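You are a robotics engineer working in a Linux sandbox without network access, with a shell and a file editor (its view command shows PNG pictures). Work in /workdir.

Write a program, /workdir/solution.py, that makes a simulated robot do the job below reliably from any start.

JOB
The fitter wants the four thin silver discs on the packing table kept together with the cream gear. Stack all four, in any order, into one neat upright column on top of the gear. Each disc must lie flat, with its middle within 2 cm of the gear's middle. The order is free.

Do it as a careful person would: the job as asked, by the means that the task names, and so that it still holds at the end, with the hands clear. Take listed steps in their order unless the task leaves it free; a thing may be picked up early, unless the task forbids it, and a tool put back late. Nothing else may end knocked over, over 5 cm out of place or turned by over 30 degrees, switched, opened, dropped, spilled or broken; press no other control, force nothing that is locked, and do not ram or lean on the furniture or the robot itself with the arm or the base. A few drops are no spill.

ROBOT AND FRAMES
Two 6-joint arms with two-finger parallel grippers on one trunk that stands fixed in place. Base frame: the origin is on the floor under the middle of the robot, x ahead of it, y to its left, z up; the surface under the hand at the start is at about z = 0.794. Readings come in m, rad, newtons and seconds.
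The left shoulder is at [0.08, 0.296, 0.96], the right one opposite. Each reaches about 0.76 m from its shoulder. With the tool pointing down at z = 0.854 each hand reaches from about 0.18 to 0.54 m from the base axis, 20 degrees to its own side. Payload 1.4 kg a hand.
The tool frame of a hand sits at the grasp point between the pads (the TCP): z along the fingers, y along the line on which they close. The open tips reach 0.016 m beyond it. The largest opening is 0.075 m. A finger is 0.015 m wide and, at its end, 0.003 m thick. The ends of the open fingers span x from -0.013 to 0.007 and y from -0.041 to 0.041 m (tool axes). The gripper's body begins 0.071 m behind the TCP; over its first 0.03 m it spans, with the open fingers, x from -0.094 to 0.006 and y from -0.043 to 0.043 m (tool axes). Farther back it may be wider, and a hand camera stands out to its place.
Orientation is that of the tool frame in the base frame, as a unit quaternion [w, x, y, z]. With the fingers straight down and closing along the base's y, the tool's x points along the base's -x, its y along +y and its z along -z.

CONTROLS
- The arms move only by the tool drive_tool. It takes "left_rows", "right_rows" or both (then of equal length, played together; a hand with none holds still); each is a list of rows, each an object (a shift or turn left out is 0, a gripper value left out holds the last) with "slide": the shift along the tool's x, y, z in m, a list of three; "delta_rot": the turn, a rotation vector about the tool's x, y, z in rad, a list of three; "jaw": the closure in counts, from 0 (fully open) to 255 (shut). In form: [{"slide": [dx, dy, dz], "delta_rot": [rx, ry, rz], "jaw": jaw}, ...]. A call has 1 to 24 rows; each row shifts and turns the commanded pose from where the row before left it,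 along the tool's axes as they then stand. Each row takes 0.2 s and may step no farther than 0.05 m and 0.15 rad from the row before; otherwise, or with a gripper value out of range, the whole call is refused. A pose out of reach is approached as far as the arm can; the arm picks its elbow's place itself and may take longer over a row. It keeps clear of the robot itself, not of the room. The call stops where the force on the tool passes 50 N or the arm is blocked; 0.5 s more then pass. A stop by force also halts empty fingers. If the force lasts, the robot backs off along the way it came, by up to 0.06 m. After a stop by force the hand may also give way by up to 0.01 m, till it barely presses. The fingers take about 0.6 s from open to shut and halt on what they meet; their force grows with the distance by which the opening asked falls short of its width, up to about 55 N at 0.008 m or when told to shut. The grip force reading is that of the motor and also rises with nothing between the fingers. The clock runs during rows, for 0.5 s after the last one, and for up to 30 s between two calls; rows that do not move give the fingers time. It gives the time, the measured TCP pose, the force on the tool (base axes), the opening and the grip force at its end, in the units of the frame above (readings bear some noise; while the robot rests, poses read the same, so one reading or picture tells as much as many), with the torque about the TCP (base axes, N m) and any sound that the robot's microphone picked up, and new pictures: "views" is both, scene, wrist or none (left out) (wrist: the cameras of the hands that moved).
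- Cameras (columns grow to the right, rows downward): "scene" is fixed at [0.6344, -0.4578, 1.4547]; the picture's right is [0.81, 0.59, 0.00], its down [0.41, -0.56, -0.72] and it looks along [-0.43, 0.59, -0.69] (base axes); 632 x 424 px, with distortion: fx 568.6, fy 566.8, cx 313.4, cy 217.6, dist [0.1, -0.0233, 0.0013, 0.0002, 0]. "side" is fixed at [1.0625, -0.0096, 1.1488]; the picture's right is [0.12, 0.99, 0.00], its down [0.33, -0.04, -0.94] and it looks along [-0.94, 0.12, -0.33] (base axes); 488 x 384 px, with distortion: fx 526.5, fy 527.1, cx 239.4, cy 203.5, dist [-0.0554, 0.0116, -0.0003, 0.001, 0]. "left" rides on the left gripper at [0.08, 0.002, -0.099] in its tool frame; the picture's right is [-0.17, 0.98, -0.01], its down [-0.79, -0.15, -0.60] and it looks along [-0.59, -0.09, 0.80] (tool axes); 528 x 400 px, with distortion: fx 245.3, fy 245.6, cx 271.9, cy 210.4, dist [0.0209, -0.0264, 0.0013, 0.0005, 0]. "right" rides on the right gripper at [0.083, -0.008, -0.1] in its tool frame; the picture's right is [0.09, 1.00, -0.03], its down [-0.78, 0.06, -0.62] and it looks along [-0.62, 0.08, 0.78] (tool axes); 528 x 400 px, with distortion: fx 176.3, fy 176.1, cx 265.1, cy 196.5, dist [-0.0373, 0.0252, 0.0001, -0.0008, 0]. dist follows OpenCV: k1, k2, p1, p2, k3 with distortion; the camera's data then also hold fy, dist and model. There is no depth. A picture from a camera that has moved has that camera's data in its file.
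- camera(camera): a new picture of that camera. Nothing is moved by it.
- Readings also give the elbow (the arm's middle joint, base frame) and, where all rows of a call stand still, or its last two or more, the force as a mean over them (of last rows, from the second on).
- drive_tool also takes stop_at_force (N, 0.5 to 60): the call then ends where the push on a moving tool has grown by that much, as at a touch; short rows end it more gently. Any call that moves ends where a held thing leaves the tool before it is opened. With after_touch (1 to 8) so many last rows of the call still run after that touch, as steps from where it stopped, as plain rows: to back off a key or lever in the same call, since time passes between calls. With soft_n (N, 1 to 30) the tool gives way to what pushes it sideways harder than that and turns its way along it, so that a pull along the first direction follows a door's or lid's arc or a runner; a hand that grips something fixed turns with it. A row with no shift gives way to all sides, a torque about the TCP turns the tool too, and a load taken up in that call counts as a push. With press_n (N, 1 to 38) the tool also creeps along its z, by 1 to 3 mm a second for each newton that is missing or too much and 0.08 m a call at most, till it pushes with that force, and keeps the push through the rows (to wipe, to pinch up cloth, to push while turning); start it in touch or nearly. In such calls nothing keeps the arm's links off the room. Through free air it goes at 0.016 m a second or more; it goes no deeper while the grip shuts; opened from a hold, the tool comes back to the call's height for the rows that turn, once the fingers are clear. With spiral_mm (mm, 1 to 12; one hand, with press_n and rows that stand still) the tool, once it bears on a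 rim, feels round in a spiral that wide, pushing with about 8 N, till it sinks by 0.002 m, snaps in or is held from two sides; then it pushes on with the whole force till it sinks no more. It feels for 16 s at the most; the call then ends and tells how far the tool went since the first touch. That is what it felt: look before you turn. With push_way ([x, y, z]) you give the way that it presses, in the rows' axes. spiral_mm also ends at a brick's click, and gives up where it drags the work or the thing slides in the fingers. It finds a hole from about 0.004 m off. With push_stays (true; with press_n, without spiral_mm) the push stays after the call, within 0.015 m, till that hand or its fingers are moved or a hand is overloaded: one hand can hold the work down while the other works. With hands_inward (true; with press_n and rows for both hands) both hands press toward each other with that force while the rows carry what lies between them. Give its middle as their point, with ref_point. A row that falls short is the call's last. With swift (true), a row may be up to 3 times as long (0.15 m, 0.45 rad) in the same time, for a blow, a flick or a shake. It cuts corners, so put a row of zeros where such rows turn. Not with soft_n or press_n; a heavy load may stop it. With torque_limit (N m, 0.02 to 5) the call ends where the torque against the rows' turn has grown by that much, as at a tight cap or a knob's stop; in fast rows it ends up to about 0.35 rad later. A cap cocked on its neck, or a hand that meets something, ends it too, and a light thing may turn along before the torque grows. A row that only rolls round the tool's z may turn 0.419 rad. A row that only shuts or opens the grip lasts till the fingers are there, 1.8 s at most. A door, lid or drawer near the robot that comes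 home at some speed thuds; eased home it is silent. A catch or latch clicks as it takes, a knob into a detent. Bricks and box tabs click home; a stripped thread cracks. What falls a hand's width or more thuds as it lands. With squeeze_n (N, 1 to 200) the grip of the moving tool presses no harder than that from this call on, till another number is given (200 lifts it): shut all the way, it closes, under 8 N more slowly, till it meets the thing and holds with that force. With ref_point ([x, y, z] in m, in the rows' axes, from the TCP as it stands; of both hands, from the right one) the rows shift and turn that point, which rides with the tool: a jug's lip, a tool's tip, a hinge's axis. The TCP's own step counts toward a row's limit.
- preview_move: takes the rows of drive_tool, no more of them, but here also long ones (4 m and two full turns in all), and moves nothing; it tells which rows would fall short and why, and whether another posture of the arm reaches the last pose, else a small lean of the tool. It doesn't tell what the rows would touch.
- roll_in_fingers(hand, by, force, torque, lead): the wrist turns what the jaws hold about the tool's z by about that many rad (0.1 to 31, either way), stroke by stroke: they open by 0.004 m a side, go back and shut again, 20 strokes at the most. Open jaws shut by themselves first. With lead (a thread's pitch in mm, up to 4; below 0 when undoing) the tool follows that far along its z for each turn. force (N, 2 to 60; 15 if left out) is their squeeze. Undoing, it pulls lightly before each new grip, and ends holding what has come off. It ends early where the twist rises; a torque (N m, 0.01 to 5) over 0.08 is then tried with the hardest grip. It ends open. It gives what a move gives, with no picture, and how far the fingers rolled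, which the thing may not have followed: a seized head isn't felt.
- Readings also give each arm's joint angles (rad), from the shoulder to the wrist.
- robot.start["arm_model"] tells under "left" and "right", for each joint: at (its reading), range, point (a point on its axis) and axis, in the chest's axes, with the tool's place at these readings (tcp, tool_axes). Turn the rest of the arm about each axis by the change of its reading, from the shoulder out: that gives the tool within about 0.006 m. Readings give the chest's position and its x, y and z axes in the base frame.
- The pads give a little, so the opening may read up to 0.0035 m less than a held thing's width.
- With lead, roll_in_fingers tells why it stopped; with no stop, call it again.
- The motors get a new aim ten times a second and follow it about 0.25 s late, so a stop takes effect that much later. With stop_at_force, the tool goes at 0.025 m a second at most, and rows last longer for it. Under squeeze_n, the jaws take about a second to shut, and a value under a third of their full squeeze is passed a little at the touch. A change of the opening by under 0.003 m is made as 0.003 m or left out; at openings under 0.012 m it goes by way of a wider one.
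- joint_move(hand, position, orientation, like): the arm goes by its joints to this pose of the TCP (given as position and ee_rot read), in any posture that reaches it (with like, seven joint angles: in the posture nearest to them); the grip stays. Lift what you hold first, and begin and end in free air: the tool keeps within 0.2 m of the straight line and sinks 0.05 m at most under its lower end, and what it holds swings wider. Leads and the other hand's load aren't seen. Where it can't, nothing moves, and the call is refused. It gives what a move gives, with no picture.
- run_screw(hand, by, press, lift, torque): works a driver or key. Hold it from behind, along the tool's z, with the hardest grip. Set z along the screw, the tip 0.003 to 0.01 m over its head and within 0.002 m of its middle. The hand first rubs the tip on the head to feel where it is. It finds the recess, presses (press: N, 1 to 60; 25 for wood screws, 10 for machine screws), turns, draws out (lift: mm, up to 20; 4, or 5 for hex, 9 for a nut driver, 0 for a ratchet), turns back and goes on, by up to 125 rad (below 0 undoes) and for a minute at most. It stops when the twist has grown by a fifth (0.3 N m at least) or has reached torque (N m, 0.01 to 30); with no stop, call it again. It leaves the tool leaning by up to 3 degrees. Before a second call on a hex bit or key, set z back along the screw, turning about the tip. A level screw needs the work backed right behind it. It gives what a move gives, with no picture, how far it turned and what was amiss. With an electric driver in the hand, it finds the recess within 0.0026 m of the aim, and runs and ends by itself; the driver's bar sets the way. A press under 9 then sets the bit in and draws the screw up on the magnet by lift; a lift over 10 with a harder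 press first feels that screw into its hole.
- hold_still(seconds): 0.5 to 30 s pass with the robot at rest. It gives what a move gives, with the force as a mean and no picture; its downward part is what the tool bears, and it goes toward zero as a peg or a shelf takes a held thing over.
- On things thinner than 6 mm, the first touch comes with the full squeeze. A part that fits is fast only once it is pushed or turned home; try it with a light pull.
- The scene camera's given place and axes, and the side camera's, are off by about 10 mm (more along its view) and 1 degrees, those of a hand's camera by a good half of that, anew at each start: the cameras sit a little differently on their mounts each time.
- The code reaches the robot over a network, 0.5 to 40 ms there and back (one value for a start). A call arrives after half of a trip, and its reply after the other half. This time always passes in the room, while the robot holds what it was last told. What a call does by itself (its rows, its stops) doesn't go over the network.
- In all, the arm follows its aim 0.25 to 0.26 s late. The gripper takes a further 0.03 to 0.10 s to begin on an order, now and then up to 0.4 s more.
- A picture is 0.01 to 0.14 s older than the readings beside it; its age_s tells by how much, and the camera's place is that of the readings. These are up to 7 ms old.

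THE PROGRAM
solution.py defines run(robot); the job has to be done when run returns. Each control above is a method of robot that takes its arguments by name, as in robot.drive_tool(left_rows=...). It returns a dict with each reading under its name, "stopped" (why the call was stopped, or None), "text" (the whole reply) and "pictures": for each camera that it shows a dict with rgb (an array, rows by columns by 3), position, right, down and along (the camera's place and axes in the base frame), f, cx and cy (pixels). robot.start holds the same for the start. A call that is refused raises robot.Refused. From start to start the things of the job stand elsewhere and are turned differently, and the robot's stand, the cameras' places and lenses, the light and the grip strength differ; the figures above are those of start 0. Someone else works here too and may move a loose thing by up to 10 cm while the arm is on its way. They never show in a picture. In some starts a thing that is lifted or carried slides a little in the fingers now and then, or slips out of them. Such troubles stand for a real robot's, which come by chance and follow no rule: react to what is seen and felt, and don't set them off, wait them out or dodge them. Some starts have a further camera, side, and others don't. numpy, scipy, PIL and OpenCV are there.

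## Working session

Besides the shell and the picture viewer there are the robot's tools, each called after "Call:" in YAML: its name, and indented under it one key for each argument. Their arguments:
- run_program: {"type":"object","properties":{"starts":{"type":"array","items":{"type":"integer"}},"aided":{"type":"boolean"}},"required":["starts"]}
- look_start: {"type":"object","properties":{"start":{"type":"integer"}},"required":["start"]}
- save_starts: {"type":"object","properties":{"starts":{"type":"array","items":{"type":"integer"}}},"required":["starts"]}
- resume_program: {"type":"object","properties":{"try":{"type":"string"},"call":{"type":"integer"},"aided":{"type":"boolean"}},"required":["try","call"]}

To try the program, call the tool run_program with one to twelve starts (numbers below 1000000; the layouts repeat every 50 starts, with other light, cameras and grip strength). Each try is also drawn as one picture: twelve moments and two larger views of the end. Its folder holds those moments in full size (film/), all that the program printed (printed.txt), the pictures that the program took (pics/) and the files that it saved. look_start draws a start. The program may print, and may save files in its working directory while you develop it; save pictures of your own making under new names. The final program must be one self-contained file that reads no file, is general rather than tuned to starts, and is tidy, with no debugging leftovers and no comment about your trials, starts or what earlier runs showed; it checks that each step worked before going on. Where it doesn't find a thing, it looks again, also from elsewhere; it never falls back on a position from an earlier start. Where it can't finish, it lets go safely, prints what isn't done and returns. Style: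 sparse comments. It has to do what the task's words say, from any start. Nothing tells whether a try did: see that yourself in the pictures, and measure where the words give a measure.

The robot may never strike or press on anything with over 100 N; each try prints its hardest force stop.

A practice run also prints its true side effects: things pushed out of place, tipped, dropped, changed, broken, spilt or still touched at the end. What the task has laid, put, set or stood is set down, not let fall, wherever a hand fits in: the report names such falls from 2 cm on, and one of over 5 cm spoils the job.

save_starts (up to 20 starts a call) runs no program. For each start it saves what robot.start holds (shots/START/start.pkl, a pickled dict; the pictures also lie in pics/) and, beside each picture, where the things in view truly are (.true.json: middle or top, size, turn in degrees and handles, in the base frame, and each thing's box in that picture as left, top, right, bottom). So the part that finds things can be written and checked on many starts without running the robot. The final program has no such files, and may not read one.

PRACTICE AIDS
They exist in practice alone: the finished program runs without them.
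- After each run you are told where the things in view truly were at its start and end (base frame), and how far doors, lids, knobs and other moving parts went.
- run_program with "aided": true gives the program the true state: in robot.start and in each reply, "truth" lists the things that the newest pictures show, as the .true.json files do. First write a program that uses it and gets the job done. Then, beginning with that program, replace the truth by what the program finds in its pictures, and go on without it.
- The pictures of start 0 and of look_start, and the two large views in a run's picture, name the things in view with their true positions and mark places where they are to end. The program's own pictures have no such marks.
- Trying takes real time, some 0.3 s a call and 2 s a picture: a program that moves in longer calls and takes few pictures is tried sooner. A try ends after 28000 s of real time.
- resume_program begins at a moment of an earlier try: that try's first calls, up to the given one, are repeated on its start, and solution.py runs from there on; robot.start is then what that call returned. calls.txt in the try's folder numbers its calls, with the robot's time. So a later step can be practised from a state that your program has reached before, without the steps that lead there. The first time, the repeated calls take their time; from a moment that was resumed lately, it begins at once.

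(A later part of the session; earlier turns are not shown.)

Call:
run_program:
  starts: [1,2,3,4,5,6,7,8,9,15,22,35]
  aided: true

```text
start 1: the program ran to its end; ended at 347 s after 283 calls; force stops 0; side effects: none; picture: runs/010_start1/film.png
truly, at the start (base frame, m): tension disc middle [0.441, 0.231, 0.794], turned 128.0 degrees; nylon change gear middle [0.595, 0.136, 0.802], turned 32.0 degrees; tension disc middle [0.51, 0.059, 0.794], turned -30.0 degrees; tension disc middle [0.611, 0.329, 0.794], turned 106.0 degrees; tension disc middle [0.696, -0.003, 0.794], turned 67.0 degrees
truly, at the end (base frame, m): tension disc middle [0.597, 0.135, 0.816], turned 121.0 degrees; nylon change gear middle [0.595, 0.136, 0.802], turned 32.0 degrees; tension disc middle [0.596, 0.136, 0.821], turned -17.0 degrees; tension disc middle [0.597, 0.135, 0.826], turned 87.0 degrees; tension disc middle [0.596, 0.135, 0.831], turned 45.0 degrees
Trying again: a place is too far off to look at

start 2: the program ran to its end; ended at 404 s after 318 calls; force stops 0; side effects: none; picture: runs/010_start2/film.png
truly, at the start (base frame, m): tension disc middle [0.522, 0.163, 0.8], turned 86.0 degrees; nylon change gear middle [0.467, -0.074, 0.809], turned -58.0 degrees; tension disc middle [0.352, -0.308, 0.8], turned -106.0 degrees; tension disc middle [0.697, 0.042, 0.8], turned 159.0 degrees; tension disc middle [0.524, -0.32, 0.8], turned 166.0 degrees; wax ring middle [0.627, -0.102, 0.817], turned -97.0 degrees
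truly, at the end (base frame, m): tension disc middle [0.466, -0.074, 0.832], turned 59.0 degrees; nylon change gear middle [0.467, -0.074, 0.809], turned -58.0 degrees; tension disc middle [0.463, -0.075, 0.822], turned -75.0 degrees; tension disc middle [0.468, -0.075, 0.837], turned 159.0 degrees; tension disc middle [0.465, -0.077, 0.827], turned -161.0 degrees
Trying again: left hand out of reach, approached as far as t

start 3: the program ran to its end; ended at 262 s after 235 calls; force stops 0; side effects: none; picture: runs/010_start3/film.png
truly, at the start (base frame, m): tension disc middle [0.22, -0.639, 0.79], turned 152.0 degrees; nylon change gear middle [0.228, -0.847, 0.799], turned -29.0 degrees; tension disc middle [0.058, -0.795, 0.79], turned 97.0 degrees; tension disc middle [0.406, -0.784, 0.79], turned -91.0 degrees; tension disc middle [0.085, -0.901, 0.79], turned -169.0 degrees; wax ring middle [0.215, -0.928, 0.807], turned 180.0 degrees
truly, at the end (base frame, m): tension disc middle [0.234, -0.862, 0.812], turned 140.0 degrees; nylon change gear middle [0.228, -0.847, 0.799], turned -29.0 degrees; tension disc middle [0.229, -0.853, 0.817], turned 125.0 degrees; tension disc middle [0.229, -0.854, 0.827], turned -102.0 degrees; tension disc middle [0.229, -0.849, 0.822], turned -154.0 degrees
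Trying again: the disc is no longer where it was
Trying again: the disc is no longer where it was
Trying again: stopped in row 1 (right hand): the held thing 
Trying again: a place is too far off to look at

start 4: the program ran to its end; ended at 190 s after 176 calls; force stops 0; side effects: none; picture: runs/010_start4/film.png
truly, at the start (base frame, m): tension disc middle [0.483, 0.241, 0.791], turned -63.0 degrees; nylon change gear middle [0.494, 0.028, 0.799], turned 21.0 degrees; tension disc middle [0.391, -0.194, 0.791], turned 162.0 degrees; tension disc middle [0.561, 0.163, 0.791], turned -41.0 degrees; tension disc middle [0.661, -0.129, 0.791], turned 98.0 degrees; wax ring middle [0.648, 0.067, 0.796], turned -90.0 degrees
truly, at the end (base frame, m): tension disc middle [0.491, 0.028, 0.813], turned -92.0 degrees; nylon change gear middle [0.494, 0.028, 0.799], turned 21.0 degrees; tension disc middle [0.495, 0.032, 0.823], turned -172.0 degrees; tension disc middle [0.494, 0.029, 0.818], turned -61.0 degrees; tension disc middle [0.499, 0.034, 0.828], turned 120.0 degrees

start 5: the program ran to its end; ended at 237 s after 216 calls; force stops 0; side effects: none; picture: runs/010_start5/film.png
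truly, at the start (base frame, m): tension disc middle [0.351, -0.644, 0.787], turned 122.0 degrees; nylon change gear middle [0.254, -0.711, 0.795], turned -151.0 degrees; tension disc middle [0.139, -0.566, 0.787], turned -25.0 degrees; tension disc middle [0.299, -0.835, 0.787], turned 175.0 degrees; tension disc middle [0.031, -0.896, 0.787], turned 67.0 degrees; wax ring middle [0.243, -0.87, 0.792], turned -176.0 degrees
truly, at the end (base frame, m): tension disc middle [0.253, -0.713, 0.814], turned 107.0 degrees; nylon change gear middle [0.254, -0.711, 0.795], turned -151.0 degrees; tension disc middle [0.253, -0.71, 0.809], turned -16.0 degrees; tension disc middle [0.255, -0.712, 0.819], turned -156.0 degrees; tension disc middle [0.254, -0.711, 0.824], turned 94.0 degrees
Trying again: the disc is not where it was thought to be

start 6: the program ran to its end; ended at 215 s after 192 calls; force stops 0; side effects: none; picture: runs/010_start6/film.png
truly, at the start (base frame, m): tension disc middle [0.405, 0.098, 0.794], turned -67.0 degrees; nylon change gear middle [0.409, -0.222, 0.802], turned -114.0 degrees; tension disc middle [0.479, -0.336, 0.794], turned -12.0 degrees; tension disc middle [0.505, 0.024, 0.794], turned -93.0 degrees; tension disc middle [0.593, -0.35, 0.794], turned 164.0 degrees; wax ring middle [0.614, -0.16, 0.812], turned -94.0 degrees
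truly, at the end (base frame, m): tension disc middle [0.407, -0.222, 0.821], turned -105.0 degrees; nylon change gear middle [0.409, -0.222, 0.802], turned -114.0 degrees; tension disc middle [0.407, -0.221, 0.816], turned 6.0 degrees; tension disc middle [0.406, -0.222, 0.831], turned -115.0 degrees; tension disc middle [0.41, -0.221, 0.826], turned -175.0 degrees; wax ring middle [0.614, -0.16, 0.812], turned -94.0 degrees
Trying again: the disc is no longer where it was
Trying again: the disc is not where it was thought to be

start 7: the program ran to its end; ended at 193 s after 186 calls; force stops 0; side effects: none; picture: runs/010_start7/film.png
truly, at the start (base frame, m): tension disc middle [0.532, 0.192, 0.794], turned 164.0 degrees; nylon change gear middle [0.488, -0.084, 0.803], turned 177.0 degrees; tension disc middle [0.335, -0.133, 0.794], turned -65.0 degrees; tension disc middle [0.527, 0.114, 0.794], turned 157.0 degrees; tension disc middle [0.485, -0.273, 0.794], turned -145.0 degrees; wax ring middle [0.644, -0.029, 0.8], turned -86.0 degrees
truly, at the end (base frame, m): tension disc middle [0.495, -0.089, 0.831], turned 138.0 degrees; nylon change gear middle [0.488, -0.084, 0.803], turned 177.0 degrees; tension disc middle [0.487, -0.085, 0.817], turned -70.0 degrees; tension disc middle [0.49, -0.089, 0.826], turned 139.0 degrees; tension disc middle [0.488, -0.085, 0.821], turned -122.0 degrees
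Trying again: the gear is no longer where it was

start 8: the program ran to its end; ended at 272 s after 245 calls; force stops 0; side effects: none; picture: runs/010_start8/film.png
truly, at the start (base frame, m): tension disc middle [0.5, -0.283, 0.79], turned 64.0 degrees; nylon change gear middle [0.54, -0.471, 0.799], turned 12.0 degrees; tension disc middle [0.486, -0.613, 0.79], turned 12.0 degrees; tension disc middle [0.744, -0.422, 0.79], turned 154.0 degrees; tension disc middle [0.645, -0.478, 0.79], turned -46.0 degrees
truly, at the end (base frame, m): tension disc middle [0.541, -0.472, 0.812], turned 44.0 degrees; nylon change gear middle [0.54, -0.471, 0.799], turned 12.0 degrees; tension disc middle [0.539, -0.471, 0.817], turned 29.0 degrees; tension disc middle [0.544, -0.473, 0.827], turned 146.0 degrees; tension disc middle [0.546, -0.473, 0.822], turned -48.0 degrees
Trying again: right hand out of reach, approached as far as 
Trying again: no hand can get at a disc
Trying again: no hand can get at a disc
Trying again: the disc is no longer where it was
Trying again: the disc is not where it was thought to be

start 9: the program ran to its end; ended at 191 s after 181 calls; force stops 0; side effects: none; picture: runs/010_start9/film.png
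truly, at the start (base frame, m): tension disc middle [0.217, 0.816, 0.789], turned -54.0 degrees; nylon change gear middle [0.325, 0.657, 0.798], turned 133.0 degrees; tension disc middle [0.466, 0.739, 0.789], turned 98.0 degrees; tension disc middle [0.092, 0.904, 0.789], turned 154.0 degrees; tension disc middle [0.4, 0.757, 0.789], turned -31.0 degrees; wax ring middle [0.29, 0.929, 0.796], turned -5.0 degrees
truly, at the end (base frame, m): tension disc middle [0.326, 0.655, 0.812], turned -67.0 degrees; nylon change gear middle [0.325, 0.657, 0.798], turned 133.0 degrees; tension disc middle [0.326, 0.659, 0.816], turned 114.0 degrees; tension disc middle [0.327, 0.658, 0.826], turned 111.0 degrees; tension disc middle [0.326, 0.659, 0.821], turned -40.0 degrees

start 15: the program ran to its end; ended at 243 s after 224 calls; force stops 0; side effects: none; picture: runs/010_start15/film.png
truly, at the start (base frame, m): tension disc middle [0.416, 0.187, 0.797], turned -8.0 degrees; nylon change gear middle [0.561, 0.117, 0.806], turned 123.0 degrees; tension disc middle [0.439, -0.232, 0.797], turned 88.0 degrees; tension disc middle [0.484, 0.121, 0.797], turned 80.0 degrees; tension disc middle [0.465, -0.158, 0.797], turned 34.0 degrees; wax ring middle [0.657, 0.039, 0.803], turned -86.0 degrees
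truly, at the end (base frame, m): tension disc middle [0.562, 0.114, 0.819], turned -15.0 degrees; nylon change gear middle [0.561, 0.117, 0.806], turned 123.0 degrees; tension disc middle [0.565, 0.118, 0.834], turned 129.0 degrees; tension disc middle [0.569, 0.115, 0.824], turned 82.0 degrees; tension disc middle [0.568, 0.115, 0.829], turned 63.0 degrees

start 22: the program ran to its end; ended at 231 s after 206 calls; force stops 0; side effects: none; picture: runs/010_start22/film.png
truly, at the start (base frame, m): tension disc middle [0.527, -0.283, 0.786], turned -59.0 degrees; nylon change gear middle [0.514, -0.458, 0.795], turned -14.0 degrees; tension disc middle [0.297, -0.54, 0.786], turned 23.0 degrees; tension disc middle [0.75, -0.481, 0.786], turned -76.0 degrees; tension disc middle [0.458, -0.59, 0.786], turned -100.0 degrees; wax ring middle [0.602, -0.612, 0.792], turned -135.0 degrees
truly, at the end (base frame, m): tension disc middle [0.513, -0.458, 0.813], turned -81.0 degrees; nylon change gear middle [0.514, -0.458, 0.795], turned -14.0 degrees; tension disc middle [0.509, -0.455, 0.808], turned 50.0 degrees; tension disc middle [0.519, -0.46, 0.823], turned -84.0 degrees; tension disc middle [0.514, -0.458, 0.818], turned -82.0 degrees

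start 35: the program ran to its end; ended at 207 s after 185 calls; force stops 0; side effects: none; picture: runs/010_start35/film.png
truly, at the start (base frame, m): tension disc middle [0.435, 0.15, 0.792], turned -10.0 degrees; nylon change gear middle [0.58, 0.02, 0.8], turned 2.0 degrees; tension disc middle [0.346, -0.043, 0.792], turned -85.0 degrees; tension disc middle [0.605, 0.284, 0.792], turned -22.0 degrees; tension disc middle [0.605, -0.169, 0.792], turned -42.0 degrees; wax ring middle [0.646, 0.049, 0.797], turned -94.0 degrees
truly, at the end (base frame, m): tension disc middle [0.582, 0.018, 0.814], turned 13.0 degrees; nylon change gear middle [0.58, 0.02, 0.8], turned 2.0 degrees; tension disc middle [0.577, 0.018, 0.819], turned -99.0 degrees; tension disc middle [0.579, 0.022, 0.829], turned -28.0 degrees; tension disc middle [0.585, 0.023, 0.824], turned -29.0 degrees
Trying again: the gear is no longer where it was
```

```bash
cd /workdir/dev && wc -l p*.py harness.py && cat p0_head.py p1_vision.py
```

```text
   66 p0_head.py
  137 p1_vision.py
  127 p2_fit.py
  291 p3_arm.py
  330 p4_job.py
   21 plot.py
   91 harness.py
 1063 total
"""Stack the four thin silver discs into one column on the cream gear."""
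from dataclasses import dataclass

import cv2
import numpy as np
from scipy import ndimage
from scipy.spatial.transform import Rotation

DISCS = 4
DISC_R, DISC_H = 0.0195, 0.005
GEAR_R, WHEEL_H, GEAR_H = 0.0295, 0.014, 0.022
COLUMN_H = GEAR_H + DISCS * DISC_H
TABLE_GUESS = 0.794
BEAM = np.array([0.16, 0.45, 0.86])  # outer corner of the beam that carries the arms

TIP = np.array([0.006, 0.0, 0.016])  # midway between the fingers' leading corners, tool frame
OPEN, STRADDLE = 0.075, 0.056
SQUEEZE = 25
HOVER = 0.002  # keeps the opening fingertips off the disc below
GOOD_FIT = 0.5
CARRY_H, LOOK_H = 0.07, 0.14
LEANS = np.radians(np.arange(12, 45, 4))
RELAY_COST, DRAG_COST = 3.0, 4.5
ROUGH, FAIR, FINE = 0.06, 0.03, 0.01  # doubt in a place: fixed camera, hand camera, fitted outline
VEERS = np.radians(np.arange(-80, 81, 10))

UP = np.array([0.0, 0.0, 1.0])
ANGLES = np.linspace(0, 2 * np.pi, 72, endpoint=False)
CIRCLE = np.c_[np.cos(ANGLES), np.sin(ANGLES), 0 * ANGLES]
RIM = DISC_R * CIRCLE + DISC_H * UP


class Setback(Exception):
    """A step did not work; the job goes on after a fresh look."""


def norm(v):
    return np.linalg.norm(v, axis=-1)


def unit(v):
    return v / (norm(v)[..., None] + 1e-12)


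def rot(v):
    return Rotation.from_rotvec(v).as_matrix()


def rotvec(R):
    return Rotation.from_matrix(R).as_rotvec()


def attitude(heading, lean, spin=0.0):
    """Tool axes with the fingers leaning from straight down toward the heading."""
    angles = np.stack(np.broadcast_arrays(heading, np.pi - lean, spin), -1)
    return Rotation.from_euler("ZYZ", angles).as_matrix()


def level(heading):
    return np.array([np.cos(heading), np.sin(heading), 0.0])


def bearing(v):
    return np.arctan2(v[..., 1], v[..., 0])


# ---------------------------------------------------------------- pictures

@dataclass(eq=False)
class Thing:
    kind: str
    xy: np.ndarray
    radius: float
    height: float
    score: float = 1.0
    doubt: float = 0.0


class View:
    def __init__(self, picture):
        self.rgb = picture["rgb"].astype(np.float32)
        self.focal = np.array([picture["f"], picture.get("fy", picture["f"])])
        self.centre = np.array([picture["cx"], picture["cy"]])
        self.dist = np.array(picture.get("dist", np.zeros(5)), float)
        self.position = np.array(picture["position"], float)
        axes = np.c_[picture["right"], picture["down"], picture["along"]]
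        self.axes = Rotation.from_matrix(axes).as_matrix()
        self.free = np.zeros(self.rgb.shape[:2], np.float32)
        self.free[2:-2, 2:-2] = 1

    def project(self, points):
        c = (np.asarray(points) - self.position) @ self.axes
        z = np.maximum(c[..., 2], 1e-3)
        x, y = c[..., 0] / z, c[..., 1] / z
        k1, k2, p1, p2, k3 = self.dist
        r = np.minimum(x * x + y * y, 2.5)
        k = 1 + r * (k1 + r * (k2 + r * k3)) + np.clip(2 * (p1 * y + p2 * x), -0.02, 0.02)
        return np.stack([x * k + p2 * r, y * k + p1 * r], -1) * self.focal + self.centre


def sample(image, uv, mode=cv2.INTER_LINEAR):
    grid = np.clip(uv, -9, 9999).astype(np.float32).reshape(-1, uv.shape[-2], 2)
    values = cv2.remap(image, grid, None, mode, borderMode=cv2.BORDER_REPLICATE)
    return values.reshape(uv.shape[:-1] + image.shape[2:])


def blur(image, sigma):
    return cv2.GaussianBlur(image.astype(np.float32), (0, 0), sigma)


def tint(rgb):
    """Log brightness, redness and yellowness."""
    r, g, b = np.moveaxis(np.log(np.maximum(rgb, 0) + 6), -1, 0)
    return np.stack([(r + g + b) / 3, r - g, (r + g) / 2 - b], -1)


def table_tint(tints):
    bright = tints[tints[:, 0] >= np.percentile(tints[:, 0], 90) - 0.3]
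    return np.median(bright, axis=0)


def peaks(score, least):
    return zip(*np.nonzero((score >= cv2.dilate(score, np.ones((21, 21)))) & (score > least)))


class TopView:
    """A picture laid onto the table plane, and the things that it shows."""
    CELL = 0.0015

    def __init__(self, view, middle, half, table_z):
        self.view, self.table_z = view, table_z
        xs, ys = (np.arange(m - h, m + h, self.CELL) for m, h in zip(middle, half))
        self.xy = np.stack(np.meshgrid(xs, ys, indexing="ij"), -1).astype(np.float32)
        points = np.dstack([self.xy, np.full(self.xy.shape[:2], table_z)])
        uv = view.project(points)
        steep = unit(view.position - points)[..., 2] > 0.25
        self.seen = (sample(view.free, uv) > 0.99) & steep
        self.tint = tint(sample(blur(view.rgb, 0.6), uv))
        self.slope = np.gradient(blur(self.tint, 0.8), axis=(0, 1))
        self.table = np.zeros_like(self.seen)
        if self.seen.sum() > 1000:
            self.tint -= table_tint(self.tint[self.seen])
            smooth = blur(self.tint, 1.5)
            plain = self.seen & (smooth[..., 0] > -0.45) & (norm(smooth[..., 1:]) < 0.075)
            labels, _ = ndimage.label(plain)
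            self.table = plain & (np.bincount(labels.ravel())[labels] * self.CELL ** 2 > 0.012)

    def ring(self, inner, outer):
        n = int(outer / self.CELL) + 1
        i, j = np.mgrid[-n:n + 1, -n:n + 1] * self.CELL
        band = (np.hypot(i, j) >= inner) & (np.hypot(i, j) <= outer)
        return band / band.sum(), np.arctan2(j, i)

    def mean(self, image, inner, outer):
        return cv2.filter2D(image.astype(np.float32), -1, self.ring(inner, outer)[0])

    def roundness(self, radius):
        gi, gj = self.slope
        power = (gi * gi + gj * gj).sum(-1) + 0.008 ** 2
        band, angle = self.ring(radius - 0.003, radius + 0.003)
        even = (gi * gi - gj * gj).sum(-1) / power * self.seen
        odd = 2 * (gi * gj).sum(-1) / power * self.seen
        return (cv2.filter2D(even, -1, band * np.cos(2 * angle))
                + cv2.filter2D(odd, -1, band * np.sin(2 * angle)))

    def place(self, cell, height):
        eye = self.view.position
        return self.xy[cell] + (eye[:2] - self.xy[cell]) * height / (eye[2] - self.table_z)

    def hits(self, cell, thing):
        """Whether the ray through this cell passes through the thing."""
        return any(norm(self.place(cell, h) - thing.xy) < 0.031 for h in np.linspace(0.005, thing.height, 4))

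    def share(self, mask, xy, radius):
        uv = (xy + radius * np.vstack([CIRCLE, CIRCLE / 2])[:, :2] - self.xy[0, 0]) / self.CELL
        return ndimage.map_coordinates(mask.astype(np.uint8), uv.T, order=0).mean()

    def things(self):
        light, red, yellow = np.moveaxis(blur(self.tint, 1.0), -1, 0)
        cream = self.seen & (yellow > 0.06) & (yellow < 0.6) & (np.abs(red - 0.02) < 0.13) & (light > -1.3)
        blue = self.seen & (yellow < -0.12) & (red < -0.12) & (light > -1.3)
        calm = self.table & (blur(norm(self.slope[0]) + norm(self.slope[1]), 2) < 0.06)
        labels, _ = ndimage.label(~self.table & ~cream & ~blue)
        bulky = (labels > 0) & (np.bincount(labels.ravel())[labels] * self.CELL ** 2 > 0.005)
        found = []

        def table_round(inner, outer):
            return self.mean(calm, inner, outer) / np.maximum(self.mean(self.seen, inner, outer), 0.4)

        def add(kind, score, least, radius, height, seen_at):
            for cell in sorted(peaks(score, least), key=lambda c: -score[c]):
                if not any(self.hits(cell, t) for t in found):
                    found.append(Thing(kind, self.place(cell, seen_at), radius, height, float(score[cell])))

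        gear = self.mean(cream, 0.015, GEAR_R) - self.mean(cream, 0.045, 0.06)
        add("gear", gear * (table_round(0.045, 0.06) > 0.45), 0.35, GEAR_R, COLUMN_H, 0.009)
        add("other", blur(blue, 6) * (table_round(0.035, 0.05) > 0.3), 0.5, 0.023, 0.043, 0.013)
        alone = np.clip((table_round(0.03, 0.044) - 0.2) / 0.45, 0, 1)
        plain = (self.mean(cream | blue, 0, DISC_R) < 0.5) & (self.mean(bulky, 0, DISC_R) < 0.2)
        add("disc", self.roundness(DISC_R) * alone * plain, 0.3, DISC_R, DISC_H, DISC_H)
        return found
```

```bash
cd /workdir/dev && cat p2_fit.py p3_arm.py
```

```text
# ---------------------------------------------------------------- fine measurement

def jacobian(f, x):
    return np.stack([(f(x + d) - f(x - d)) / 2e-4 for d in 1e-4 * np.eye(len(x))], -1)


def kalman(x, P, H, misfit, sigma):
    gain = np.linalg.solve(H @ P @ H.T + np.eye(len(H)) * sigma ** 2, H @ P).T
    return x + gain @ misfit, P - gain @ H @ P


def outward(outline):
    along = np.roll(outline, -1, 0) - np.roll(outline, 1, 0)
    normal = unit(np.c_[along[:, 1], -along[:, 0]])
    return normal * np.sign(((outline - outline.mean(0)) * normal).sum())


def edge_strength(view, outline, reach):
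    """Sharp edges along the outline's normals; soft shadows and reflections are left out."""
    offsets = np.arange(-reach, reach + 0.01, 0.25)
    uv = outline[:, None] + offsets[:, None] * outward(outline)[:, None]
    profile = ndimage.gaussian_filter(sample(view.rgb, uv, cv2.INTER_CUBIC), (0.6, 2, 0), mode=["wrap", "nearest", "nearest"])
    slope = np.gradient(profile, 0.25, axis=1)
    strength = norm(slope) - norm(ndimage.gaussian_filter1d(slope, 7, axis=1))
    return offsets, np.maximum(strength, 0) * sample(view.free, uv)


def fit_rim(view, outline_of, x0, P0):
    """Fit a disc's rim, given a prior; returns the state, its covariance and the share of rim found."""
    outline, J = outline_of(x0), jacobian(outline_of, x0)
    values, vectors = np.linalg.eigh(P0)
    root = vectors * np.sqrt(np.maximum(values, 0))
    root = root @ np.linalg.svd(np.einsum("ni,nij->nj", outward(outline), J) @ root)[2][:5].T
    draws = 1.3 * np.random.default_rng(0).standard_normal((12000, 5))
    slope = np.stack(np.gradient(blur(view.rgb, 0.8) - blur(view.rgb, 2.5), axis=(1, 0)), -1)
    uv = outline + (draws @ root.T @ J.reshape(-1, len(x0)).T).reshape(len(draws), -1, 2)
    local, normal = sample(slope.mean(2) * view.free[..., None], uv), outward(outline)
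    across, power = (local * normal).sum(-1) ** 2, (local ** 2).sum(-1)
    merit = ((2 * across - power) / (power + 2.0)).mean(1) - 0.003 * norm(draws) ** 2
    fits = []
    for draw in draws[np.argsort(-merit)[:6]]:
        x = x0 + root @ draw
        for window in (2.0, 1.5, 1.0, 0.8, 0.6, 0.6):
            outline = outline_of(x)
            H = np.einsum("ni,nij->nj", outward(outline), J)
            offsets, strength = edge_strength(view, outline, 7)
            pull = strength ** 2 * np.exp(-0.5 * (offsets / window) ** 2) + 1e-9
            miss, peak = pull @ offsets / pull.sum(1), np.sqrt(pull.max(1))
            base = x
            for _ in range(2):
                weight = peak ** 2 / (peak ** 2 + 9) / (1 + ((miss - H @ (x - base)) / window) ** 2)
                x, P = kalman(x0, P0, H, miss + H @ (base - x0), 1.3 / np.sqrt(weight))
        quality = weight.sum() / max(sample(view.free, outline).sum(), 0.6 * len(outline))
        surprise = (x - x0) @ np.linalg.solve(P0, x - x0)
        fits.append((x, P, quality - 0.004 * surprise))
    return max(fits, key=lambda fit: fit[2])


def fit_gear(view, project, x0, P0):
    """Fit the gear's wheel to the outer bounds of its cream silhouette."""
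    wheel = np.vstack([GEAR_R * CIRCLE, GEAR_R * CIRCLE + WHEEL_H * UP])
    around = project(x0, np.vstack([r * CIRCLE for r in (0.045, 0.055, 0.065)]))
    bare = sample(view.free, around) > 0.99
    if bare.sum() < 20:
        return x0, P0, 0.0
    outline = project(x0, wheel)
    spans = [np.arange(max(lo - 25, 0), min(hi + 25, size), 0.4)
             for lo, hi, size in zip(outline.min(0), outline.max(0), view.rgb.shape[1::-1])]
    uv = np.stack(np.meshgrid(*spans), -1)
    smooth = blur(view.rgb, 0.7)
    light, red, yellow = np.moveaxis(tint(sample(smooth, uv)) - table_tint(tint(sample(smooth, around))[bare]), -1, 0)
    usable = (sample(view.free, uv) > 0.5) & (np.abs(red - 0.02) < 0.15) & (light > -1.6)
    if (usable & (yellow > 0.09)).sum() < 500:
        return x0, P0, 0.0
    typical = np.percentile(yellow[usable & (yellow > 0.09)], 50)
    labels, _ = ndimage.label(ndimage.binary_opening(usable & (yellow > 0.5 * typical), iterations=2))
    sizes = np.bincount(labels.ravel(), minlength=2)
    points = uv[(labels > 0) & (sizes[labels] > 0.2 * sizes[1:].max())]
    if len(points) < 500:
        return x0, P0, 0.0
    ways = CIRCLE[:, :2]
    bounds = (points @ ways.T).max(0)
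    column = np.vstack([(DISC_R + 0.005) * CIRCLE + h * UP for h in (GEAR_H, COLUMN_H)])
    x = x0
    for window in (12, 6, 3, 2, 1.5, 1.5):
        free = view.free.copy()
        blank(free, project(x, column), 0)
        outline = project(x, wheel)
        outer = (outline @ ways.T).argmax(0)
        visible = sample(cv2.erode(free, np.ones((7, 7))), outline[outer])
        H = np.einsum("ni,nij->nj", ways, jacobian(lambda y: project(y, wheel[outer]), x))
        miss = bounds - (outline[outer] * ways).sum(1)
        weight = visible / (1 + (miss / window) ** 2) ** 2 + 1e-9
        x, P = kalman(x0, P0, H, miss + H @ (x - x0), 2.0 / np.sqrt(weight))
    return x, P, weight.sum() / max(visible.sum(), 30)


def blank(mask, uv, margin):
    hull = cv2.convexHull(np.clip(np.round(uv), -3000, 3000).astype(np.int32))
    cv2.fillConvexPoly(mask, hull, 0)
    cv2.polylines(mask, [hull], True, 0, 1 + margin)


def lens_place(view, tip, axes, width):
    """The hand camera's place from the tip in tool axes, found from the two dark fingertips."""
    side, sight = axes[:, 1], tip - view.position
    ahead = unit(np.cross(side, sight))
    step = 2e-4
    a, b = np.arange(-0.022, 0.022, step), np.arange(-0.025, 0.02, step)
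    lhs, rhs = np.zeros((3, 3)), np.zeros(3)
    for corner in (tip - side * (width / 2 + 0.002), tip + side * (width / 2 + 0.002)):
        grid = corner + a[None, :, None] * side + b[:, None, None] * ahead
        patch = sample(view.rgb.mean(2), view.project(grid), cv2.INTER_CUBIC)
        dark, bright = np.percentile(patch, [1, 70])
        labels, _ = ndimage.label(patch < (dark + bright) / 2)
        if bright < 2.2 * dark + 25 or not labels[0].any():
            return None
        rows, cols = np.nonzero(labels == np.bincount(labels[0])[1:].argmax() + 1)
        end = cols[rows > rows.max() - 0.002 / step]
        if rows.max() > len(b) - 5 or np.ptp(end) * step > 0.006:
            return None
        ray = unit(grid[rows.max(), round(end.mean())] - view.position)
        lhs += np.eye(3) - np.outer(ray, ray)
        rhs += corner - ray * (ray @ corner)
    return (np.linalg.solve(lhs, rhs) - tip) @ axes


# ---------------------------------------------------------------- arms

class Chain:
    """Kinematics of one arm's tip, for many postures at once."""

    def __init__(self, start, side):
        model = start["arm_model"][side]
        origin, chest = np.array(start["chest position"]), np.array(start["chest axes"])
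        self.joints = [i for i, (low, high) in enumerate(model["range"]) if high > low]
        self.at, limits, points, axes = (np.array(model[k])[self.joints] for k in ("at", "range", "point", "axis"))
        self.points, self.axes = origin + points @ chest, unit(axes @ chest)
        self.tool = Rotation.from_matrix((np.array(model["tool_axes"]) @ chest).T).as_matrix()
        self.tip = origin + np.array(model["tcp"]) @ chest + self.tool @ TIP
        self.foot = self.points[0, :2]
        self.low, self.high = limits[:, 0] + 0.2, limits[:, 1] - 0.2
        self.low[2] = 0.68  # keeps the elbow bent

    def forward(self, q):
        R, shift, points, axes = np.tile(np.eye(3), (len(q), 1, 1)), 0.0, [], []
        for point, axis, angle in zip(self.points, self.axes, (q - self.at).T):
            points.append(R @ point + shift)
            axes.append(R @ axis)
            R = R @ rot(angle[:, None] * axis)
            shift = points[-1] - R @ point
        tip = R @ self.tip + shift
        J = np.stack([np.c_[np.cross(a, tip - p), a] for p, a in zip(points, axes)], -1)
        return tip, R @ self.tool, J

    def solve(self, tips, axes, offsets):
        """The elbow's bend at each pose (0 if out of reach), and the axes as they would read there."""
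        axes = np.reshape(axes, (-1, 3, 3))
        tips = np.broadcast_to(tips, (len(axes), 3))
        q = np.tile([self.at[0], 0.7, 1.5, 0.6, np.pi / 2, 0.0], (len(axes), 1))
        q[:, 0] += (bearing(tips[:, :2] - self.foot) - bearing(self.points[3, :2] - self.foot)) * self.axes[0, 2]
        for _ in range(20):
            tip, R, J = self.forward(q)
            read = rot(-J[:, 3:] @ offsets) @ axes
            error = np.c_[tips - tip, rotvec(read @ R.transpose(0, 2, 1))]
            Jt = J.transpose(0, 2, 1)
            step = np.linalg.solve(Jt @ J + 1e-4 * np.eye(6), Jt @ error[..., None])[..., 0]
            q = np.clip(q + np.clip(step, -0.4, 0.4), self.low, self.high)
        return q[:, 2] * (norm(error) < 0.001), read


def hand_parts(width):
    """Points that outline each finger and the gripper's body, from the tip in tool axes."""
    z = np.linspace(0.016, -0.06, 9)
    thick = np.interp(-z, [-0.016, 0.012, 0.055], [0.003, 0.007, 0.024])
    back = np.interp(-z, [-0.016, 0.06], [-0.008, -0.085])
    finger = np.array([[(x, width / 2 + y, zi) for x in np.linspace(0.007, b, 5) for y in (0, t)]
                       for zi, t, b in zip(z, thick, back)])
    slices = [np.vstack(finger[i:i + 2]) * [1, sign, 1] for i in range(len(z) - 1) for sign in (1, -1)]
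    body = np.array([(x, y, zi) for x in np.linspace(0.007, -0.094, 5)
                     for y in np.linspace(-0.045, 0.045, 5) for zi in (-0.062, -0.1)])
    return [part - TIP for part in slices + [body]]


class Arm:
    """One arm. `tip` is as read; `axes` is corrected by the joint offsets learnt from its camera.

    `belief` holds the sighted thing's place (0:3), the joint offsets (3:9) and the relative
    size errors of disc and gear (9, 10).
    """

    def __init__(self, robot, side):
        self.robot, self.side = robot, side
        self.chain = Chain(robot.start, side)
        self.belief = np.r_[0, 0, TABLE_GUESS, np.zeros(8)]
        self.spread = np.diag(np.r_[[0.02] * 3, np.radians([1, 2.5, 2.5, 3.5, 2.5, 2.5]), 0.015, 0.015] ** 2)
        self.q = None
        self.read(robot.start)
        self.aim_tip, self.aim_axes = self.tip, self.read_axes
        self.sag = np.zeros(3)
        self.lens = (View(robot.start["pictures"][side]).position - self.tip) @ self.read_axes
        self.lens_readings = []
        self.parked = False

    @property
    def offsets(self):
        return self.belief[3:9]

    @property
    def axes(self):
        return rot(self.J[3:] @ self.offsets) @ self.read_axes

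    @property
    def target(self):
        return self.belief[:3].copy()

    @property
    def table(self):
        return self.belief[2]

    def read(self, reply):
        w, x, y, z = reply[f"{self.side}_ee_rot"]
        self.read_axes = Rotation.from_quat([x, y, z, w]).as_matrix()
        tip = np.array(reply[f"{self.side}_position"]) + self.read_axes @ TIP
        q = np.array(reply[f"{self.side}_joint angles"])[self.chain.joints]
        J = self.chain.forward(q[None])[2][0]
        if self.q is not None:
            F = np.eye(11)
            F[:3, 3:9] = self.J[:3] - J[:3]
            drift = np.r_[[0.004 ** 2 * norm(tip - self.tip)] * 3,
                          np.radians([0, 0.3, 0.3, 0.6, 0.3, 0.3]) ** 2 * norm(q - self.q), 0, 0]
            self.belief, self.spread = F @ self.belief, F @ self.spread @ F.T + np.diag(drift)
        self.tip, self.q, self.J, self.width = tip, q, J, reply[f"{self.side}_width"]

    def send(self, rows, **options):
        try:
            reply = self.robot.drive_tool(**{f"{self.side}_rows": rows}, **options)
        except self.robot.Refused as refusal:
            raise Setback(f"a move was refused: {refusal}") from refusal
        self.read(reply)
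        trouble = reply["stopped"] or next((key for key in reply if "out of reach" in key), None)
        if trouble:
            self.aim_tip, self.aim_axes = self.tip + self.sag, self.read_axes
            raise Setback(trouble)
        return reply

    def rows(self, tips, axes):
        rows, tip, R = [], self.aim_tip, self.aim_axes
        for next_tip, next_R in zip(tips, axes):
            slide = (next_tip - next_R @ TIP - tip + R @ TIP) @ R
            rows.append({"slide": slide.tolist(), "delta_rot": rotvec(R.T @ next_R).tolist()})
            tip, R = next_tip, next_R
        return rows

    def follow(self, tips, axes):
        """Command the tip through these poses, one row each."""
        self.parked = False
        for first in range(0, len(tips), 24):
            part = slice(first, first + 24)
            self.send(self.rows(tips[part], axes[part]))
            self.aim_tip, self.aim_axes = tips[part][-1], axes[part][-1]

    def may_descend(self, tip, axes):
        """Whether the robot itself leaves room to come down to this pose."""
        read = self.chain.solve(tip, axes, self.offsets)[1][0]
        rows = self.rows([tip + 0.04 * UP, tip - 0.025 * UP], [read, read])
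        reply = self.robot.preview_move(**{f"{self.side}_rows": rows})
        return not any("fall short" in key for key in reply)

    def path(self, end, end_axes, stride):
        """Poses on a straight line to the end, bent outward where it would pass close to the foot."""
        s = np.linspace(0, 1, 400)
        tips = self.aim_tip + np.outer(s, end - self.aim_tip)
        away = tips[:, :2] - self.chain.foot
        reach = np.maximum(norm(away), min(0.35, *norm(away[[0, -1]])))
        tips[:, :2] = self.chain.foot + unit(away) * reach[:, None]
        swung = rot(np.outer(bearing(away) - bearing(away[0]), UP))
        axes = swung @ rot(np.outer(s, rotvec(swung[-1].T @ end_axes @ self.aim_axes.T))) @ self.aim_axes
        turns = norm(rotvec(axes[1:] @ axes[:-1].transpose(0, 2, 1)))
        rows = np.cumsum(np.maximum(norm(np.diff(tips, axis=0)) / stride, turns / 0.11))
        picks = 1 + np.searchsorted(rows, np.linspace(0, rows[-1], 2 + int(rows[-1]))[1:])
        return tips[[*picks, -1]], axes[[*picks, -1]]

    def move(self, tip, axes, stride=0.03, within=0.01):
        read = self.chain.solve(tip, axes, self.offsets)[1][0]
        for _ in range(3):
            self.follow(*self.path(tip + self.sag, read, stride))
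            self.sag = self.sag + 0.6 * (tip - self.tip)
            if norm(tip - self.tip) < within:
                return
        if norm(tip - self.tip) > 0.02:
            self.sag = np.zeros(3)
            raise Setback("the hand did not get where it was sent")

    def nudge(self, shift, axes=None):
        turn = np.zeros(3) if axes is None else np.clip(0.5 * rotvec(axes @ self.axes.T), -0.03, 0.03)
        s = np.linspace(0, 1, 2 + int(norm(shift) / 0.012))[1:]
        self.follow(self.aim_tip + np.outer(s, shift), rot(np.outer(s, turn)) @ self.aim_axes)

    def rise(self, height):
        """Up to that height over the table: straight at first, then back along the fingers."""
        for stage, way in ((min(height, CARRY_H), UP), (height, self.axes[:, 2] / self.axes[2, 2])):
            for _ in range(6):
                gap = self.table + stage - self.tip[2]
                if gap < 0.004:
                    break
                self.nudge((gap + 0.006) * way)

    def lower(self, goal, axes, to_touch):
        """Come straight down to goal(), or on until something is touched; tells whether it was.

        The joints' friction hides a light touch from the force reading, so a touch is told by
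        the tip no longer following its command.
        """
        stalled, lowest = -0.008, self.tip[2]
        for tries in range(70):
            miss = goal() - self.tip
            if not to_touch and norm(miss) < max(0.002, 0.00012 * tries):
                return False
            if miss[2] > 0.03:
                break
            if to_touch:
                step = np.clip(-0.45 * (miss[2] + 0.002), 0.003, 0.015)
            else:
                step = np.clip(-0.5 * miss[2], -0.003, 0.015)
            if stalled < 0.005 and miss[2] < 0.002:
                self.nudge(np.r_[np.clip(0.5 * miss[:2], -0.01, 0.01), -step], axes)
            else:
                self.nudge(-step * UP)
            stalled += step
            if step < 0 or lowest - self.tip[2] > 0.0005 + 0.1 * max(stalled, 0):
                stalled, lowest = min(stalled, 0), self.tip[2]
            if stalled > 0.015:
                return True
        raise Setback("the hand did not come to rest where it should have")

    def grip(self, width):
        jaw = round(255 * (1 - width / OPEN))
        self.send([{"jaw": jaw}, {}, {}], squeeze_n=SQUEEZE)
        for _ in range(3):
            before = self.width
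            if abs(before - width) < 0.002:
                return
            self.send([{}])
            if abs(self.width - before) < 0.0005:
                return

    def holds_disc(self):
        return abs(self.width - 2 * DISC_R + 0.001) < 0.004

    def bend(self, tips, axes):
        return self.chain.solve(tips, axes, self.offsets)[0]

    def outline(self, width):
        """Points on the hand and its camera, from the tip in tool axes."""
        camera = self.lens + 0.022 * unit(self.lens)
        housing = [camera + [0, y, 0] + 0.015 * CIRCLE[::9, [0, 2, 1]] for y in (-0.012, 0.012)]
        stalk = camera - np.outer([0.03, 0.06, 0.09], [1, 0, 0])
        return np.vstack([*hand_parts(width), *housing, stalk])

    def picture(self):
        """A view from the hand camera, placed by the present belief, with the fingers masked."""
        view = View(self.send([{}], views="wrist")["pictures"][self.side])
        if self.width > OPEN - 0.003 and len(self.lens_readings) < 7:
            lens = lens_place(view, self.tip, self.read_axes, self.width)
            if lens is not None:
                self.lens_readings.append(lens)
                self.lens = np.median(self.lens_readings, axis=0)
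        view.position = self.tip + self.axes @ self.lens
        view.axes = self.axes @ self.read_axes.T @ view.axes
        view.tool = self.axes
        for part in hand_parts(self.width):
            blank(view.free, view.project(self.tip + part @ self.axes.T), 3)
        return view

    def projector(self, view, size):
        """Maps a belief and a shape round the sighted thing to pixels."""
        def project(x, shape):
            local = (x[:3] + shape * [1 + x[size], 1 + x[size], 1] - self.tip) @ rot(self.J[3:] @ x[3:9])
            return view.project(self.tip + local @ self.read_axes @ view.tool.T)
        return project

    def expect(self, values, doubt, states=(0, 1)):
        for i, value in zip(states, values):
            self.spread[i], self.spread[:, i] = 0, 0
            self.belief[i], self.spread[i, i] = value, doubt ** 2

    def observe(self, H, misfit, sigma):
        self.belief, self.spread = kalman(self.belief, self.spread, H, np.atleast_1d(misfit), sigma)

    def acquire(self, view, xy):
        """Start to follow a thing that this view shows at that place."""
        self.expect(xy, 0.05)
        H = jacobian(lambda x: self.projector(view, 9)(x, np.zeros(3)), self.belief)
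        self.observe(H, np.zeros(2), 0.004 * view.focal[0] / norm(self.target - view.position))

    def sight(self, view, kind):
        if kind == "gear":
            self.expect([0.02], 0.04, states=[10])
            x, P, quality = fit_gear(view, self.projector(view, 10), self.belief, self.spread)
        else:
            project = self.projector(view, 9)
            x, P, quality = fit_rim(view, lambda y: project(y, RIM), self.belief, self.spread)
        if quality > GOOD_FIT:
            self.belief, self.spread = x, P
        return quality > GOOD_FIT

    def disc_near(self, view, place, doubt, slant):
        """Measure a disc off the table; returns its underside's middle, its slant and the fit."""
        project = self.projector(view, 9)

        def outline(y):
            return project(np.r_[y[:3], self.belief[3:]], RIM @ rot([y[3], y[4], 0]).T)

        x, _, quality = fit_rim(view, outline, np.r_[place, 0, 0], np.diag(np.r_[doubt, slant, slant] ** 2))
        return x[:3], x[3:], quality
```

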